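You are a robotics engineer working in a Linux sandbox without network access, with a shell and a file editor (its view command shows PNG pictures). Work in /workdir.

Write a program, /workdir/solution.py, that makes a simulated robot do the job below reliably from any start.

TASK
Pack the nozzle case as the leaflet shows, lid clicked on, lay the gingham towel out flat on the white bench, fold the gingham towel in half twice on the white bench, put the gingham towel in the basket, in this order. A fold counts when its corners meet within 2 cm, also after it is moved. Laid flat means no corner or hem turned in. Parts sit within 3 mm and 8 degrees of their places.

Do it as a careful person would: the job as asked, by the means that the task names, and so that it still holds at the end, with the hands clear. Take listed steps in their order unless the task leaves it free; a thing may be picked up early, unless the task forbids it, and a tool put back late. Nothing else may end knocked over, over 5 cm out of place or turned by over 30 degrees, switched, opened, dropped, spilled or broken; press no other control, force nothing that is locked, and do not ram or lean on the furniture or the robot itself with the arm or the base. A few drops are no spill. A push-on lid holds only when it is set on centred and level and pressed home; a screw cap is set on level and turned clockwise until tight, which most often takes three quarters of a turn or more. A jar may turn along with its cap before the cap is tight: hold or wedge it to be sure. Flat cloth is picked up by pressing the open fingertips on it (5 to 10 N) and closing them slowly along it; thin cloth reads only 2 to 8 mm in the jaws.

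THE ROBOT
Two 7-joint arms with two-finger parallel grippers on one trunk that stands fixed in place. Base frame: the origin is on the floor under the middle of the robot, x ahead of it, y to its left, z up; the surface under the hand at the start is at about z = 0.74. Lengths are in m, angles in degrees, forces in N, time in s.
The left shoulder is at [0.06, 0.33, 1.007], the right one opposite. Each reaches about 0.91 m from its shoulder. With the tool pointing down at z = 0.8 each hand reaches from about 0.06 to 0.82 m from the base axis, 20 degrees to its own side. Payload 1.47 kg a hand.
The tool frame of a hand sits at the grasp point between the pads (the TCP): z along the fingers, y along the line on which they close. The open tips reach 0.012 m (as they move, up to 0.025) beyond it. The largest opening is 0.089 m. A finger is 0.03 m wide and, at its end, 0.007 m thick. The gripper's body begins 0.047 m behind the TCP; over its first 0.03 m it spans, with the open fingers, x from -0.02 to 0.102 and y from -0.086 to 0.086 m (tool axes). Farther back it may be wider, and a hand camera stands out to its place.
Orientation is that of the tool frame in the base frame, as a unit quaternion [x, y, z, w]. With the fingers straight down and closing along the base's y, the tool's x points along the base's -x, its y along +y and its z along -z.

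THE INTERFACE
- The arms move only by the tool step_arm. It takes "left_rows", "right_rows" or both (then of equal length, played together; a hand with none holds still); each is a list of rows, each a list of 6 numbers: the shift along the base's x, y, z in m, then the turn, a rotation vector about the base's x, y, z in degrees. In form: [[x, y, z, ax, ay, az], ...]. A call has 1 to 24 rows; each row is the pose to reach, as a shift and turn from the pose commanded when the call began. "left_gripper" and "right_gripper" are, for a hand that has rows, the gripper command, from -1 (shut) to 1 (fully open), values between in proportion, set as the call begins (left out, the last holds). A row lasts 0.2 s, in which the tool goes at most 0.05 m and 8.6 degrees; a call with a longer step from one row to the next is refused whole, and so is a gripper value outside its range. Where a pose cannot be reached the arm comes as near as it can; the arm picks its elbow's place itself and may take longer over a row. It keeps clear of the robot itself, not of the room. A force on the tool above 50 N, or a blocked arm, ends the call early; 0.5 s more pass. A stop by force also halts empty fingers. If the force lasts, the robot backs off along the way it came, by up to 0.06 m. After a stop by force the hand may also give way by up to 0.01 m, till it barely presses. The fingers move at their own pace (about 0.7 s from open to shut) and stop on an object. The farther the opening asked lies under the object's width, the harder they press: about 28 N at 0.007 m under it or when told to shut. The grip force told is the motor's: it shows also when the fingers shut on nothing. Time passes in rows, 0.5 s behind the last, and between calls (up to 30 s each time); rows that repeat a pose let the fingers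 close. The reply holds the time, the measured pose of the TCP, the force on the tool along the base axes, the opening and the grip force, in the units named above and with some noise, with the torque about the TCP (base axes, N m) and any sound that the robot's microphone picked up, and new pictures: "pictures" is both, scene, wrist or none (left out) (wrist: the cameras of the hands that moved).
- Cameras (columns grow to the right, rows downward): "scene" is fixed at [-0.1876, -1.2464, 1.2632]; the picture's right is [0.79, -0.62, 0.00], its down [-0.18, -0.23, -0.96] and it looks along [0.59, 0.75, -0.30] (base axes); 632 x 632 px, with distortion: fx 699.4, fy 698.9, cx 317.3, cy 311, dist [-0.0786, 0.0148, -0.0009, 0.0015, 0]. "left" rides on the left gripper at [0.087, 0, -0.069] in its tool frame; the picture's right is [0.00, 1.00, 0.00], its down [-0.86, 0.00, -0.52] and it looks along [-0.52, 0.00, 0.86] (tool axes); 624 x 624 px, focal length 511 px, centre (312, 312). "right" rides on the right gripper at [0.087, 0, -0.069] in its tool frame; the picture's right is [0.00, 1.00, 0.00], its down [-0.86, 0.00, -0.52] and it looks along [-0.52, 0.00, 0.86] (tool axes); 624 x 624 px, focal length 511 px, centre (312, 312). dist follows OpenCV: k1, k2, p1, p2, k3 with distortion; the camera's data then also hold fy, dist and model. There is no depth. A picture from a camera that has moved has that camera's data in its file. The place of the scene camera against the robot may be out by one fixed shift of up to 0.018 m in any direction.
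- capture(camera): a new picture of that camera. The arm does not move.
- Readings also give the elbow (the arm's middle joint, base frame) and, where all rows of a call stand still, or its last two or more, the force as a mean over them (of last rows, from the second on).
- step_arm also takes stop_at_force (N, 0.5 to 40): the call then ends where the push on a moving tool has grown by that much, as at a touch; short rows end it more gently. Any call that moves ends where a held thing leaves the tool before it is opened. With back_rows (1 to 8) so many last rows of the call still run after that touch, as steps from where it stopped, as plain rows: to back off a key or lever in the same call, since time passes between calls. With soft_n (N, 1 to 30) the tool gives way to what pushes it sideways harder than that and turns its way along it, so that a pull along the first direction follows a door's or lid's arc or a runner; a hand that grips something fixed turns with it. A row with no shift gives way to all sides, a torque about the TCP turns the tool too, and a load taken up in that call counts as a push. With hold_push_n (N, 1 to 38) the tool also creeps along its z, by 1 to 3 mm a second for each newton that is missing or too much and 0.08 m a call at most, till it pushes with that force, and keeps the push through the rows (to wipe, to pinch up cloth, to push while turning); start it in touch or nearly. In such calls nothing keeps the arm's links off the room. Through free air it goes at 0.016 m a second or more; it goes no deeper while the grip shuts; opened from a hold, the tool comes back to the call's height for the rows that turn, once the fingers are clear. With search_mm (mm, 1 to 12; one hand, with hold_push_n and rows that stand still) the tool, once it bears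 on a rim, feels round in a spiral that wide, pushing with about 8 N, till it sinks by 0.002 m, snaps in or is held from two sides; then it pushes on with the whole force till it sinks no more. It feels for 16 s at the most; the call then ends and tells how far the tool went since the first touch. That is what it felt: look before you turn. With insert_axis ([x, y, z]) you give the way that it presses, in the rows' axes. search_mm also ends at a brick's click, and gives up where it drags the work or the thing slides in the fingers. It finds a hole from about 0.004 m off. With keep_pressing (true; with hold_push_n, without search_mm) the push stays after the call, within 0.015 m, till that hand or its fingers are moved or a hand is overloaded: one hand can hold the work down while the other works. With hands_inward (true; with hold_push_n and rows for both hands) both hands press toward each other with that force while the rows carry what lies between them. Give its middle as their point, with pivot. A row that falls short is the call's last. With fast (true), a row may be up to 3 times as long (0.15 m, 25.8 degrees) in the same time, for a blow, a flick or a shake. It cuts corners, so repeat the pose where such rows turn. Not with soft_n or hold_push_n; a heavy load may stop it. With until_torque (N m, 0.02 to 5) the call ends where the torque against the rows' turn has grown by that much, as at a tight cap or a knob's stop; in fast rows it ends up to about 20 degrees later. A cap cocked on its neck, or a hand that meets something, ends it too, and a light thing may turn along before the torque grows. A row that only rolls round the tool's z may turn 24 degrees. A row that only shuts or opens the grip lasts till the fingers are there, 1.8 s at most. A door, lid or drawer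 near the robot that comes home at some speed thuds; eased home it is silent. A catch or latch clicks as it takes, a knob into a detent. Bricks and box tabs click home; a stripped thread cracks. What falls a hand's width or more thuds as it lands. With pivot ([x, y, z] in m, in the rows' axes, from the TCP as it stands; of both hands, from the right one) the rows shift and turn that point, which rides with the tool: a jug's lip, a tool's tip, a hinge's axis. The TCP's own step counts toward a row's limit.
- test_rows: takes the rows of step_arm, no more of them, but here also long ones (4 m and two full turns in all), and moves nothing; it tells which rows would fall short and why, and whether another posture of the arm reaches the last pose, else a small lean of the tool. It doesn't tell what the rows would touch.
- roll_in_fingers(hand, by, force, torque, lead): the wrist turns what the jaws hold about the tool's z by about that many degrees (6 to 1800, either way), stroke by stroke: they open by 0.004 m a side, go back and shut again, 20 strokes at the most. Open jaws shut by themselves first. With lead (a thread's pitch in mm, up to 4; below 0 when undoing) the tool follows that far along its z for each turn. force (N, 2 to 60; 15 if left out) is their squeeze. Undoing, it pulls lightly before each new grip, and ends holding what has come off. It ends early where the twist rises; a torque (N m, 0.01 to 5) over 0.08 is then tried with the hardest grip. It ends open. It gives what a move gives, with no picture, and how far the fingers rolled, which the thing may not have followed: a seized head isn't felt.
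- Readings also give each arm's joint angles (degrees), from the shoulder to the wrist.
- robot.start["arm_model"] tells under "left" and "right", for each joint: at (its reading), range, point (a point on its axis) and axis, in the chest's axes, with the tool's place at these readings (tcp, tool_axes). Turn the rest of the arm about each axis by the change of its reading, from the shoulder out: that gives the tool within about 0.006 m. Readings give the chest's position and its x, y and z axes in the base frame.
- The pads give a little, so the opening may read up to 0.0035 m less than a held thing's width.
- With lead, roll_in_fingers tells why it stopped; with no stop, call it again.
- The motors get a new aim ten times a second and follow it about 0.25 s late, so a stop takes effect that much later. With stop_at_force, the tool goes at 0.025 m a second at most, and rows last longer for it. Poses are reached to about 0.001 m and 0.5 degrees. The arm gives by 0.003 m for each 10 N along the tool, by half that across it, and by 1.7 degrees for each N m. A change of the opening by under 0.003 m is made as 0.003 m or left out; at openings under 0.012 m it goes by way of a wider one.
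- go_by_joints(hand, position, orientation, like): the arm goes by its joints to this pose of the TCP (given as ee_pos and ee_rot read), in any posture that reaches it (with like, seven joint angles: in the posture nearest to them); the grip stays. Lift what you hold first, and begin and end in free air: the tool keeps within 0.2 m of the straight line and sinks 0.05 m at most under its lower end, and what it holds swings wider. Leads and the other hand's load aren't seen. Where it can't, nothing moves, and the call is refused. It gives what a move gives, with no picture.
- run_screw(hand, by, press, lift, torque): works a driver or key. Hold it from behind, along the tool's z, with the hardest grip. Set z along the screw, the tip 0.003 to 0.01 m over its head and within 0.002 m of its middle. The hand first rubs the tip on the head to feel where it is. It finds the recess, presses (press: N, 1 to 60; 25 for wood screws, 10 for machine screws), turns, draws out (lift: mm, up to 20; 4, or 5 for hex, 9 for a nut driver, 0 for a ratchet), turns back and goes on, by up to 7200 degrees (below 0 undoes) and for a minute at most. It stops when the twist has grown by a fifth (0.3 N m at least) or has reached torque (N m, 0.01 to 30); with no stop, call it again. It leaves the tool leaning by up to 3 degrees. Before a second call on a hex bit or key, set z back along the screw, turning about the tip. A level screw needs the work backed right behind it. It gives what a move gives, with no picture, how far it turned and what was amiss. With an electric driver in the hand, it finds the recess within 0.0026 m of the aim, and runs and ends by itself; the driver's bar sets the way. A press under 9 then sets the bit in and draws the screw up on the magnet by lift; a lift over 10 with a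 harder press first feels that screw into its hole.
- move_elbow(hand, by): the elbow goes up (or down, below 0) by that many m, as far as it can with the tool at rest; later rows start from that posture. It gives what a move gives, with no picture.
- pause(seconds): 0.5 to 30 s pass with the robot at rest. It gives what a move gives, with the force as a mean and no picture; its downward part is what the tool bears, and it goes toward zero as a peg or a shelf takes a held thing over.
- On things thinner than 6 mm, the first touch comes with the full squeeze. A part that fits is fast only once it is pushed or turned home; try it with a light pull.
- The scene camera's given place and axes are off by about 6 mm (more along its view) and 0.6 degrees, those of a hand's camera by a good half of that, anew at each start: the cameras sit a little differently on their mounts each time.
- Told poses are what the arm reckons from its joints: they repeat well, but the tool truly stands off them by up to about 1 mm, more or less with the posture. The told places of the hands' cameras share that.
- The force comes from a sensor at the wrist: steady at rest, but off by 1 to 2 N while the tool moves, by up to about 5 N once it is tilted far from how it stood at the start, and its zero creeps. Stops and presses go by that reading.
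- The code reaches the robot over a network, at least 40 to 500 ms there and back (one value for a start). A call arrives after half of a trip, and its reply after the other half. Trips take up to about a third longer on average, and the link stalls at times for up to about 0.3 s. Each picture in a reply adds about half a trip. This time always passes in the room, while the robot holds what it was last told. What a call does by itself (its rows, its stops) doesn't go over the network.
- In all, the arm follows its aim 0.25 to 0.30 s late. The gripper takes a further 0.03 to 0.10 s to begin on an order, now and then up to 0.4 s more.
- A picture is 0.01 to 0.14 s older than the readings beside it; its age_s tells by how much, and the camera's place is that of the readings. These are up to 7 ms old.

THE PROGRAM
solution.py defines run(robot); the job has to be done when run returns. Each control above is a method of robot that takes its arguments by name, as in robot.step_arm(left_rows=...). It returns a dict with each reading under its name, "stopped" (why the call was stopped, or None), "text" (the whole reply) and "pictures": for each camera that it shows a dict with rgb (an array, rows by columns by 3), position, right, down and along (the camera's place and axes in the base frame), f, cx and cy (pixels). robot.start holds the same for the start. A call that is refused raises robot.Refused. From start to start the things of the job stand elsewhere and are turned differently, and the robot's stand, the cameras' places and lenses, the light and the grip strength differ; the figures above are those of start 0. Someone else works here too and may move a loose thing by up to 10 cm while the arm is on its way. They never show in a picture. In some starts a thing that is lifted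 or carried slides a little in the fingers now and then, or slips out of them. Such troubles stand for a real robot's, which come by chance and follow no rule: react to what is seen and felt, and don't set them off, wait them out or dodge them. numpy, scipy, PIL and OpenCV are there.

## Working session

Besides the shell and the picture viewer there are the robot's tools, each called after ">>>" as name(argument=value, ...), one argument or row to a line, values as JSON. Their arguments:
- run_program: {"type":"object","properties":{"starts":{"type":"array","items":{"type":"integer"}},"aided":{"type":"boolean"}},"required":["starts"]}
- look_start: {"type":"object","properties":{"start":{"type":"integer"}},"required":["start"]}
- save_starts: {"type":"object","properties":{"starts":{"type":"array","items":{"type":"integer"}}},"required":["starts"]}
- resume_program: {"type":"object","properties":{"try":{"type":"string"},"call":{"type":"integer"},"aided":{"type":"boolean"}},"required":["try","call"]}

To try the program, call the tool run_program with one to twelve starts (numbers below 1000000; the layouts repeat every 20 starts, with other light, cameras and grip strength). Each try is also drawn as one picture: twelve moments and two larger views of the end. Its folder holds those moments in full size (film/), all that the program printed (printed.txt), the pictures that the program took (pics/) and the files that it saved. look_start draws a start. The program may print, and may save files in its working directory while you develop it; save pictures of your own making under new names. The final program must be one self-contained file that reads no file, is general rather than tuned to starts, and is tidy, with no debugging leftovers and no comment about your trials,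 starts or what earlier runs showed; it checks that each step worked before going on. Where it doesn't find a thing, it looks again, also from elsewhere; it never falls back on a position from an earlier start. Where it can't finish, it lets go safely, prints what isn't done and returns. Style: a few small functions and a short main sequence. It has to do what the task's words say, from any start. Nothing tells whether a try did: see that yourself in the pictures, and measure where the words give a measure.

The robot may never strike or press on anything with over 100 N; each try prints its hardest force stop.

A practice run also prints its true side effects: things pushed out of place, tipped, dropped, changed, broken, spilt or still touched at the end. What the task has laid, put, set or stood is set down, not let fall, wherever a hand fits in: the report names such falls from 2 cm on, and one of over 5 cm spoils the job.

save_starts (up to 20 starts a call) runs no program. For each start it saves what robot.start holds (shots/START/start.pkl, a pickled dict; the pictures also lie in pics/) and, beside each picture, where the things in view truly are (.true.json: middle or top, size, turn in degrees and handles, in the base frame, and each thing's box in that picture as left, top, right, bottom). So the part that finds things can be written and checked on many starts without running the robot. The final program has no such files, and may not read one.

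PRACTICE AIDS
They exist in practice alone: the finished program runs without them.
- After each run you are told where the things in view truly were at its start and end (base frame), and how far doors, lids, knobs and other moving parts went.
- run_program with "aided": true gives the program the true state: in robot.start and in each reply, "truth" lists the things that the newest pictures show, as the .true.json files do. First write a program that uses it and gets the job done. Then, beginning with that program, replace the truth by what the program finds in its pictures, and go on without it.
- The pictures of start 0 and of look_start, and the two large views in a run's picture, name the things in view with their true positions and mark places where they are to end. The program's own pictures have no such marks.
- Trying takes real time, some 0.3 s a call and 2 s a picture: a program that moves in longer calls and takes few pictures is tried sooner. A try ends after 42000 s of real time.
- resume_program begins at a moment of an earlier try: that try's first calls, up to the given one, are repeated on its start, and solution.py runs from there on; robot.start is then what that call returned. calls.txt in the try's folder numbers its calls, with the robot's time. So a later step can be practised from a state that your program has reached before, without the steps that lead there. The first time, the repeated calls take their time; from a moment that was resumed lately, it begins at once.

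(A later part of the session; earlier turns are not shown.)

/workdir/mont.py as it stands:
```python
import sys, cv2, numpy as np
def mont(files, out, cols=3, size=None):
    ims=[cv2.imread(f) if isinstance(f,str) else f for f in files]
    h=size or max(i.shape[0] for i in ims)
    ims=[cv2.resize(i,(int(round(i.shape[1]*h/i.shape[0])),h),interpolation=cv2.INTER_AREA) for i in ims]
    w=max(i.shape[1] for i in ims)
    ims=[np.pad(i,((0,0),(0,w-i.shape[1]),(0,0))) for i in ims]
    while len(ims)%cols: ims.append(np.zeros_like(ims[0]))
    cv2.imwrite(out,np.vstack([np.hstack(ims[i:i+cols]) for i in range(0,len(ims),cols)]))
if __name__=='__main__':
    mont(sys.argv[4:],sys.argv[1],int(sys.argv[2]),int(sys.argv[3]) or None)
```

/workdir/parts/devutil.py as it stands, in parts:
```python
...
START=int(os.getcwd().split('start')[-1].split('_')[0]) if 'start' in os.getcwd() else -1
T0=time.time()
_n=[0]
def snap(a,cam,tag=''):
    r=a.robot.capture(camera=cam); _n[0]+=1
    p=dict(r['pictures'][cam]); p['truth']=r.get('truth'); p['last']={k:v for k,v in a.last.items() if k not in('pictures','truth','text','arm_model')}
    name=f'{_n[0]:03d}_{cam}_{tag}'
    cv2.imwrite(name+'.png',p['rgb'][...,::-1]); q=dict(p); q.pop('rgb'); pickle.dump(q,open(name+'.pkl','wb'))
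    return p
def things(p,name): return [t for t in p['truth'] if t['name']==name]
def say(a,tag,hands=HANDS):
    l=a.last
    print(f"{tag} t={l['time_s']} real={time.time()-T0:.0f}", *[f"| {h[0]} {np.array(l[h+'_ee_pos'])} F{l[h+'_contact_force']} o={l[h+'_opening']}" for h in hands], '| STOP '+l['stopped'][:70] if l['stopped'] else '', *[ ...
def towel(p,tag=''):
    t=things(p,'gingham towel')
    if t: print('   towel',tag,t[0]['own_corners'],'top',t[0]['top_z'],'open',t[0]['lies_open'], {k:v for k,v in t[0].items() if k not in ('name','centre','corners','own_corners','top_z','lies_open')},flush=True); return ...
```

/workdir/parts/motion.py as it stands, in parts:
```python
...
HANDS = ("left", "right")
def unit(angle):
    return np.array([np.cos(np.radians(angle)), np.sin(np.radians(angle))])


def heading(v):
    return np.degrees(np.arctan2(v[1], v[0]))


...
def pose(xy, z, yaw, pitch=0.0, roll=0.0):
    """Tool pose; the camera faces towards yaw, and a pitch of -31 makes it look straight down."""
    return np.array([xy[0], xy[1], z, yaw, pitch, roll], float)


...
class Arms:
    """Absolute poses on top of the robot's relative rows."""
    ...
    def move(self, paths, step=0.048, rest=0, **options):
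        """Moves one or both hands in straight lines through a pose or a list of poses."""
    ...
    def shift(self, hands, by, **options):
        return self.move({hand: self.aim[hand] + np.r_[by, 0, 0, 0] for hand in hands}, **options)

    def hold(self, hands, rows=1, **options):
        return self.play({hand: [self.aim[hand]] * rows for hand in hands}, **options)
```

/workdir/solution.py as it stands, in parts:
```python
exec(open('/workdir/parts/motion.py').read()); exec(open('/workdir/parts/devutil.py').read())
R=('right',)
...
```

```bash
cd /workdir; grep -n -i -E "moved|stop.*(left the|50 N)|held|seated" runs/004_start1/printed.txt | cut -c1-220 | head -30; for s in 0 2 3 14 17; do echo $s; grep -E "moved|held" runs/004_start$s/printed.txt | cut -c1-100 | tr '\n' ' '; done; ls runs/004_start103/*.png | xargs -n1 basename | tr '\n' ' '; python3 mont.py v/a.png 3 520 runs/004_start103/00{1,4,6}*.png runs/004_start107/00{4,5,6}*.png
```

```text
5:   held [(array([-0.0004,  0.0013, -0.0137]), 1)]
7:   seated [(array([0.    , 0.0012, 0.776 ]), 0)]
10:   held [(array([-0.0003,  0.0003, -0.0136]), 0)]
12:   seated [(array([-0.0007,  0.0005,  0.776 ]), 0)]
15:   held [(array([ 0.0004,  0.0008, -0.0134]), 0)]
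17:   seated [(array([0.0007, 0.0004, 0.776 ]), 0)]
20:   held [(array([ 0.0001,  0.001 , -0.0134]), 0)]
22:   seated [(array([-0.001 ,  0.0012,  0.776 ]), 0)]
25:   held [(array([-0.0005,  0.0014, -0.0163]), 0)]
27:   seated [(array([ 0.001 , -0.0002,  0.771 ]), 0)]
30:   held [(array([-0.0089,  0.0005, -0.0159]), 0)]
32:   seated []
33:grip t=91.1 real=502 | r [ 0.4698 -0.3206  0.7849] F[-0.4, 0.9, 2.7] o=0.0  stops so far: 1, the hardest at 50 N
34:carry t=93.3 real=513 | r [ 0.542  -0.3551  0.8359] F[0.0, 0.0, -0.2] o=0.0  stops so far: 1, the hardest at 50 N
35:   held [(array([-0.071 ,  0.0401, -0.0859]), 101)]
36:case moved
37:seat t=97.0 real=533 | r [ 0.543  -0.3513  0.7972] F[0.3, -0.2, 0.5] o=0.0 | STOP stopped in row 5 (right hand): the force on the tool changed by as muc stops so far: 1, the hardest at 50 N
38:   seated []
39:grip t=104.9 real=580 | r [ 0.4761 -0.3179  0.7857] F[1.3, 1.0, 5.5] o=0.0 | STOP stopped in row 1 (right hand): the force on the tool passed its limit  stops so far: 2, the hardest at 50 N
40:carry t=106.0 real=589 | r [ 0.4728 -0.3193  0.8329] F[-0.3, -0.5, -0.3] o=0.0 | STOP stopped in row 3 (right hand): the held thing left the tool; the comma stops so far: 2, the hardest at 50 N
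41:   held [(array([ 0.0012,  0.0143, -0.0829]), 101)]
42:case moved
43:seat t=110.0 real=614 | r [ 0.5441 -0.3878  0.7972] F[-0.2, 0.0, 0.6] o=0.0 | STOP stopped in row 5 (right hand): the force on the tool changed by as muc stops so far: 2, the hardest at 50 N
44:   seated []
45:lidgrip t=121.2 real=669 | r [ 0.6447 -0.3384  0.7904] F[0.2, -0.2, 2.1] o=0.0531  stops so far: 2, the hardest at 50 N
46:lidcarry t=123.0 real=679 | r [ 0.5614 -0.3322  0.8549] F[0.1, -0.1, -0.5] o=0.0531  stops so far: 2, the hardest at 50 N
48:lidnear t=124.6 real=686 | r [ 0.5629 -0.332   0.8116] F[0.1, -0.3, -0.3] o=0.0557  stops so far: 2, the hardest at 50 N
49:lidtouch t=126.9 real=697 | r [ 0.5634 -0.3319  0.7972] F[-0.4, -0.3, 0.2] o=0.056 | STOP stopped in row 7 (right hand): the force on the tool changed by as muc stops so far: 2, the hardest at 50 N
51:push10 t=128.9 real=711 | r [ 0.5644 -0.3318  0.7971] F[-1.9, -0.5, 9.5] o=0.056  stops so far: 2, the hardest at 50 N
52:push20 t=130.8 real=723 | r [ 0.565  -0.3317  0.7957] F[-5.7, -0.5, 19.9] o=0.056  heard: snap stops so far: 2, the hardest at 50 N
0
   held [(array([ 0.0006, -0.0007, -0.014 ]), 0)]    held [(array([ 0.0006, -0.0013, -0.0146]), 0)]    held [(array([-0.0009, -0.0017, -0.0142]), 0)]    held [(array([ 0.0011, -0.0011, -0.0135]), 0)]    held [(array([ 0.0014, -0.0007, -0.0156]), 1)]    held [(array([-0.0008, -0.0009, -0.0151]), 1)]    held [(array([-0.0006, -0.001 , -0.0165]), 0)]    held [(array([ 0.0007, -0.0006, -0.0162]), 0)] 2
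   held [(array([ 0.0002,  0.0005, -0.0134]), 0)]    held [(array([ 0.    ,  0.0005, -0.013 ]), 0)]    held [(array([-0.0003,  0.0013, -0.0143]), 0)]    held [(array([ 0.0001,  0.    , -0.0138]), 1)]    held [(array([ 0.0008,  0.0021, -0.0168]), 0)]    held [(array([-0.0008,  0.0009, -0.0166]), 0)]    held [(array([ 0.0009,  0.0004, -0.0167]), 1)]    held [(array([-0.0001,  0.0008, -0.0168]), 0)] 3
   held [(array([ 0.0003,  0.    , -0.0142]), 0)]    held [(array([ 0.0007,  0.0008, -0.0136]), 0)]    held [(array([-0.0008,  0.0004, -0.0146]), 0)]    held [(array([ 0.0011,  0.0002, -0.0138]), 0)]    held [(array([-0.0005,  0.0006, -0.016 ]), 0)]    held [(array([ 0.0006,  0.    , -0.0193]), 0)]    held [(array([-0.0001, -0.0002, -0.017 ]), 0)]    held [(array([-0.0005, -0.0001, -0.0161]), 0)] 14
   held [(array([-0.0005, -0.0003, -0.0146]), 0)]    held [(array([-0.0001,  0.    , -0.0137]), 0)]    held [(array([ 0.0004,  0.0003, -0.014 ]), 0)]    held [(array([-0.0007,  0.0002, -0.0138]), 0)]    held [(array([-0.0008,  0.0006, -0.0153]), 0)]    held [(array([ 0.0001,  0.0009, -0.0157]), 0)]    held [(array([ 0.0005, -0.0005, -0.0192]), 0)]    held [(array([ 0.0001,  0.0007, -0.016 ]), 0)] 17
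   held [(array([ 0.0002,  0.0004, -0.0139]), 0)]    held [(array([ 0.001 ,  0.    , -0.0133]), 0)]    held [(array([-0.0002,  0.    , -0.0135]), 0)]    held [(array([ 0.0004, -0.0001, -0.0138]), 0)]    held [(array([ 0.0005,  0.0006, -0.0159]), 0)]    held [(array([ 0.0007, -0.0003, -0.0166]), 0)]    held [(array([-0.0008,  0.0006, -0.0167]), 0)]    held [(array([-0.0002, -0.0004, -0.0199]), 0)] 001_left_start.png 002_scene_up.png 003_scene_taut.png 004_right_taut.png 005_scene_laid.png 006_left_flat.png film.png 
```

View /workdir/v/a.png

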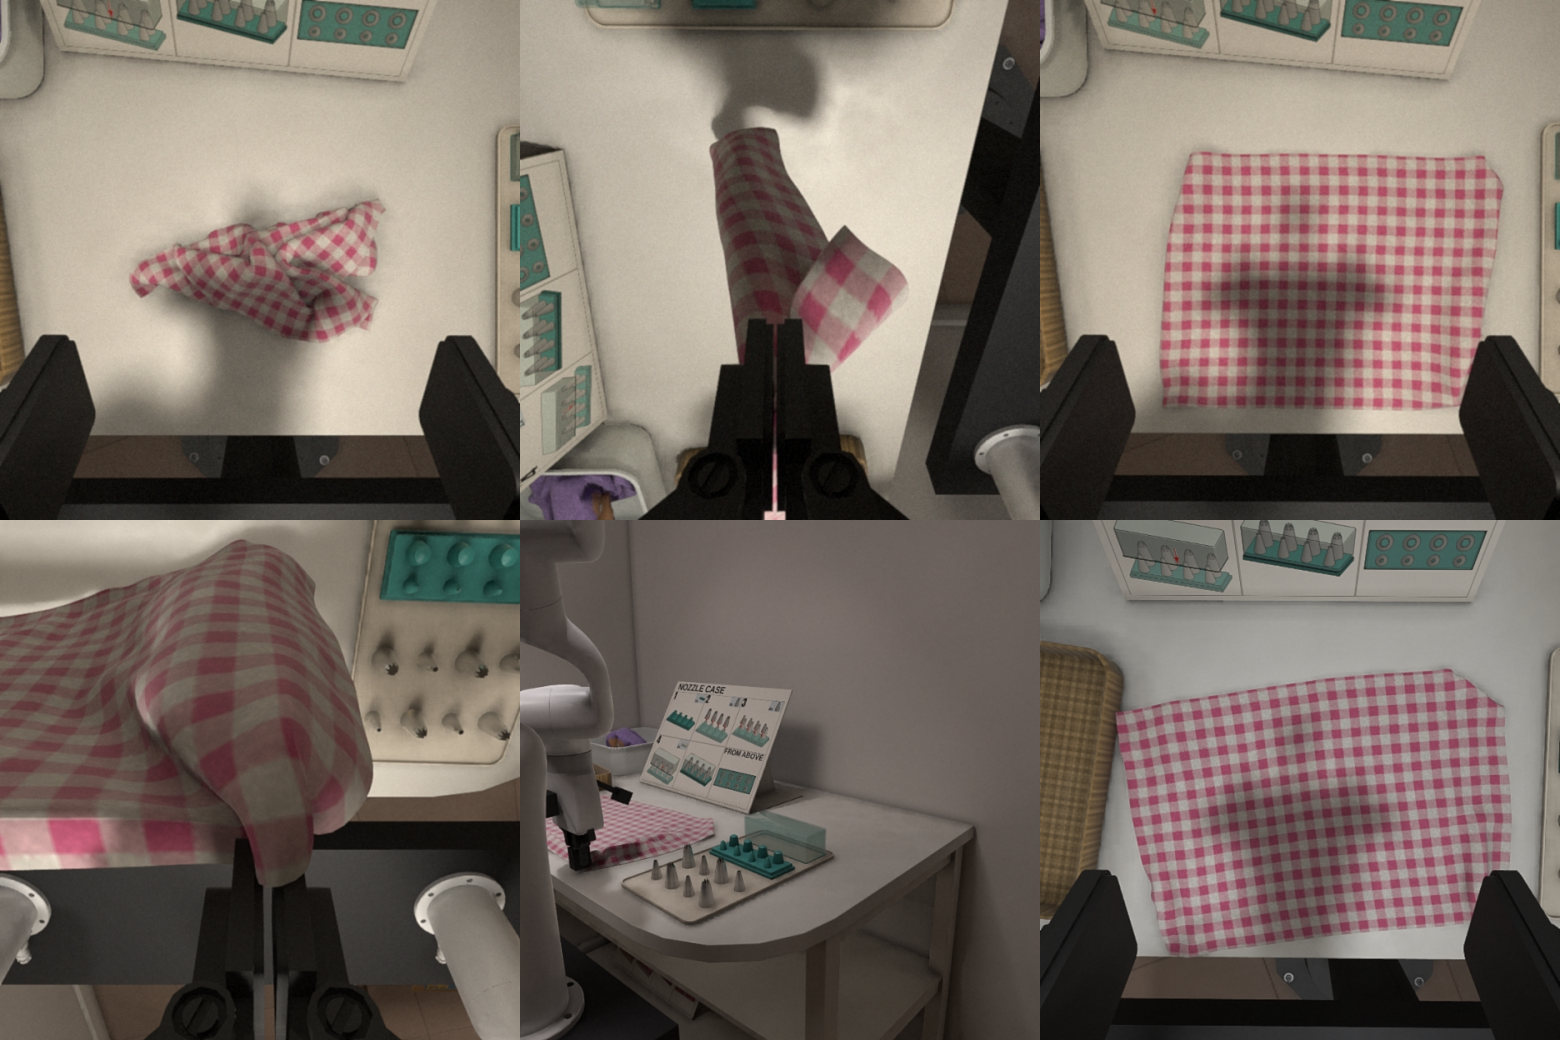

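```bash
cd /workdir
python3 - <<'E'
s=open('parts/devutil.py').read()
s=s.replace("T0=time.time()","T0=time.time()\n_log=open('log.txt','a')\ndef print(*a,**k):\n    _log.write(' '.join(str(x) for x in a)+'\\n'); _log.flush()")
open('parts/devutil.py','w').write(s)
E
cat > exp3.py <<'E'
exec(open('/workdir/parts/motion.py').read()); exec(open('/workdir/parts/devutil.py').read())
def pinch(a,spots,width,push=6):
    H=tuple(spots)
    a.move({h:pose(p,0.83,y) for h,(p,y) in spots.items()},width=width)
    a.move({h:pose(p,0.769,y) for h,(p,y) in spots.items()})
    a.hold(H,rows=3,hold_push_n=push)
    a.hold(H,rows=4,hold_push_n=push,width=0); say(a,'shut')
def rel(a,C):
    if C is None: return
    for h in HANDS:
        d=C-np.array(a.last[h+'_ee_pos']); i=np.argmin(np.linalg.norm(d,axis=1)); print('      ',h,'nearest corner',i,d[i])
def run(robot):
    a=Arms(robot); T=robot.start['truth']; v=START%100
    bench=[t for t in T if t['name']=='white bench'][0]['top']; front=bench[0]-0.34; yc=bench[1]-0.02
    def top(tag):
        a.move({'left':pose((front+0.15,yc+0.01),1.16,180,-31),'right':pose((front+0.15,yc-0.33),0.95,180)},rest=1,width=0.089); say(a,'top'); p=snap(a,'left',tag); return towel(p,tag)
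    def spread(inset,YL,YR):
        def both(x,z,w): return {'left':pose((x,yc+w/2),z,YL),'right':pose((x,yc-w/2),z,YR)}
        x=front+0.25; w=np.linalg.norm(a.aim['left'][:2]-a.aim['right'][:2])
        r=a.move({h:[a.aim[h]+[0,0,0.06,0,0,0],both(x,1.11,w-0.01)[h]] for h in HANDS}); say(a,'up')
        if r: return
        a.move(both(x,1.11,0.46),step=0.01,stop_at_force=2); say(a,'taut'); rel(a,towel(snap(a,'scene','taut')))
        w=a.aim['left'][1]-a.aim['right'][1]-0.008
        xs=front+0.37
        path=[both(xs,1.09,w),both(xs-0.01,1.04,w),both(xs-0.13,0.93,w),both(front+0.08,0.80,w),both(front+0.03+inset,0.772,w)]
        a.move({h:[q[h] for q in path] for h in HANDS},step=0.035); say(a,'laid')
        a.hold(HANDS,width=0.035); a.shift(HANDS,(0,0,0.06))
        return True
    C=top('start')
    pinch(a,{'left':(C[3,:2]+[0.004,-0.004],180),'right':(C[2,:2]+[0.008,0.008],180)},0.04)
    spread(0.02,180,180)
    C=top('flat1')
    along,across,width,yl=[(0.02,0.022,0.03,90),(0.018,0.006,0.04,90),(0.016,0.016,0.04,225),(0.012,0.018,0.04,180)][v%4]
    def spots(cl,cr,other,yl):
        e=(cl-cr)/np.linalg.norm(cl-cr); n=np.array([e[1],-e[0]]); n*=np.sign(n@(other-cl)); t=heading(e)-90
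        return {'left':(cl-e*along+n*across,yl+t),'right':(cr+e*along+n*across,360-yl+t)}
    pinch(a,spots(C[3,:2],C[2,:2],C[0,:2],yl),width)
    if not spread(across,yl,360-yl): top('fail'); return
    C=top('flat2')
    yf=135 if yl==225 else yl
    S=spots(C[0,:2],C[1,:2],C[3,:2],yf); E=spots(C[3,:2],C[2,:2],C[0,:2],yf)
    pinch(a,S,width)
    def arc(h,p,q,y0,y1,H,zend):
        return [pose(p+(q-p)*s,z,y0+(y1-y0)*s) for s,z in ((0.03,0.785),(0.42,0.766+H),(0.55,0.766+H),(0.97,zend+0.012),(1,zend))]
    r=a.move({h:arc(h,S[h][0],E[h][0],S[h][1],E[h][1],0.11,0.772) for h in HANDS},step=0.03); say(a,'fold1'); rel(a,towel(snap(a,'scene','fold1held')))
    a.hold(HANDS,width=0.03); a.shift(HANDS,(0,0,0.06))
    C=top('fold1')
    L=(C[0,:2]+C[3,:2])/2; Rr=(C[1,:2]+C[2,:2])/2; e=(L-Rr)/np.linalg.norm(L-Rr); n=np.array([e[1],-e[0]])
    ins,w2,mid=[(0.025,0.035,0.07),(0.006,0.04,0.07),(0.015,0.05,0.055)][v//4%3]
    p=L-e*ins+n*mid; q=Rr+e*ins+n*mid; y=heading(e)+90
    pinch(a,{'left':(p,y)},w2)
    r=a.move({'left':arc('left',p,q,y,y,0.16,0.776)},step=0.03); say(a,'fold2'); rel(a,towel(snap(a,'scene','fold2held')))
    a.hold(('left',),width=0.03); a.shift(('left',),(0,0,0.06))
    C=top('fold2')
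    m=(L+Rr)/2+n*0.075
    if v%2: p=m-e*0.018; sgn=1
    else: p=C[:,:2].mean(0)+n*0.06+e*0.012; sgn=-1
    pinch(a,{'left':(p,y)},0.05)
    a.move({'left':[pose(p,0.80,y),pose(p-sgn*e*0.1,0.95,y),pose(p-sgn*e*0.1,1.04,y)]},step=0.035); say(a,'lifted'); towel(snap(a,'scene','lifted'))
    a.move({'left':pose((front+0.2,yc+0.2),1.04,y)})
    pic=snap(a,'left','b'); B=things(pic,'basket') or things(snap(a,'scene','b'),'basket') or [t for t in T if t['name']=='basket']
    if not B: return
    b=np.array(B[0].get('top',B[0].get('centre'))[:2]); u=unit(B[0]['yaw']+90); y=B[0]['yaw']+180+(0 if sgn<0 else 180)
    a.move({'left':[pose(b+u*0.13,1.03,y),pose(b+u*0.12,0.97,y),pose(b+u*0.02,0.88,y),pose(b-u*0.085,0.785,y)]},step=0.03); say(a,'inbasket'); towel(snap(a,'scene','in'))
    a.hold(('left',),width=0.035); a.shift(('left',),(0,0,0.08))
    a.move({'left':pose(b,1.05,180,-31)},width=0.089,rest=1); towel(snap(a,'left','end'))
    say(a,'end')
E
cp exp3.py solution.py
```

```text
(no output)
```

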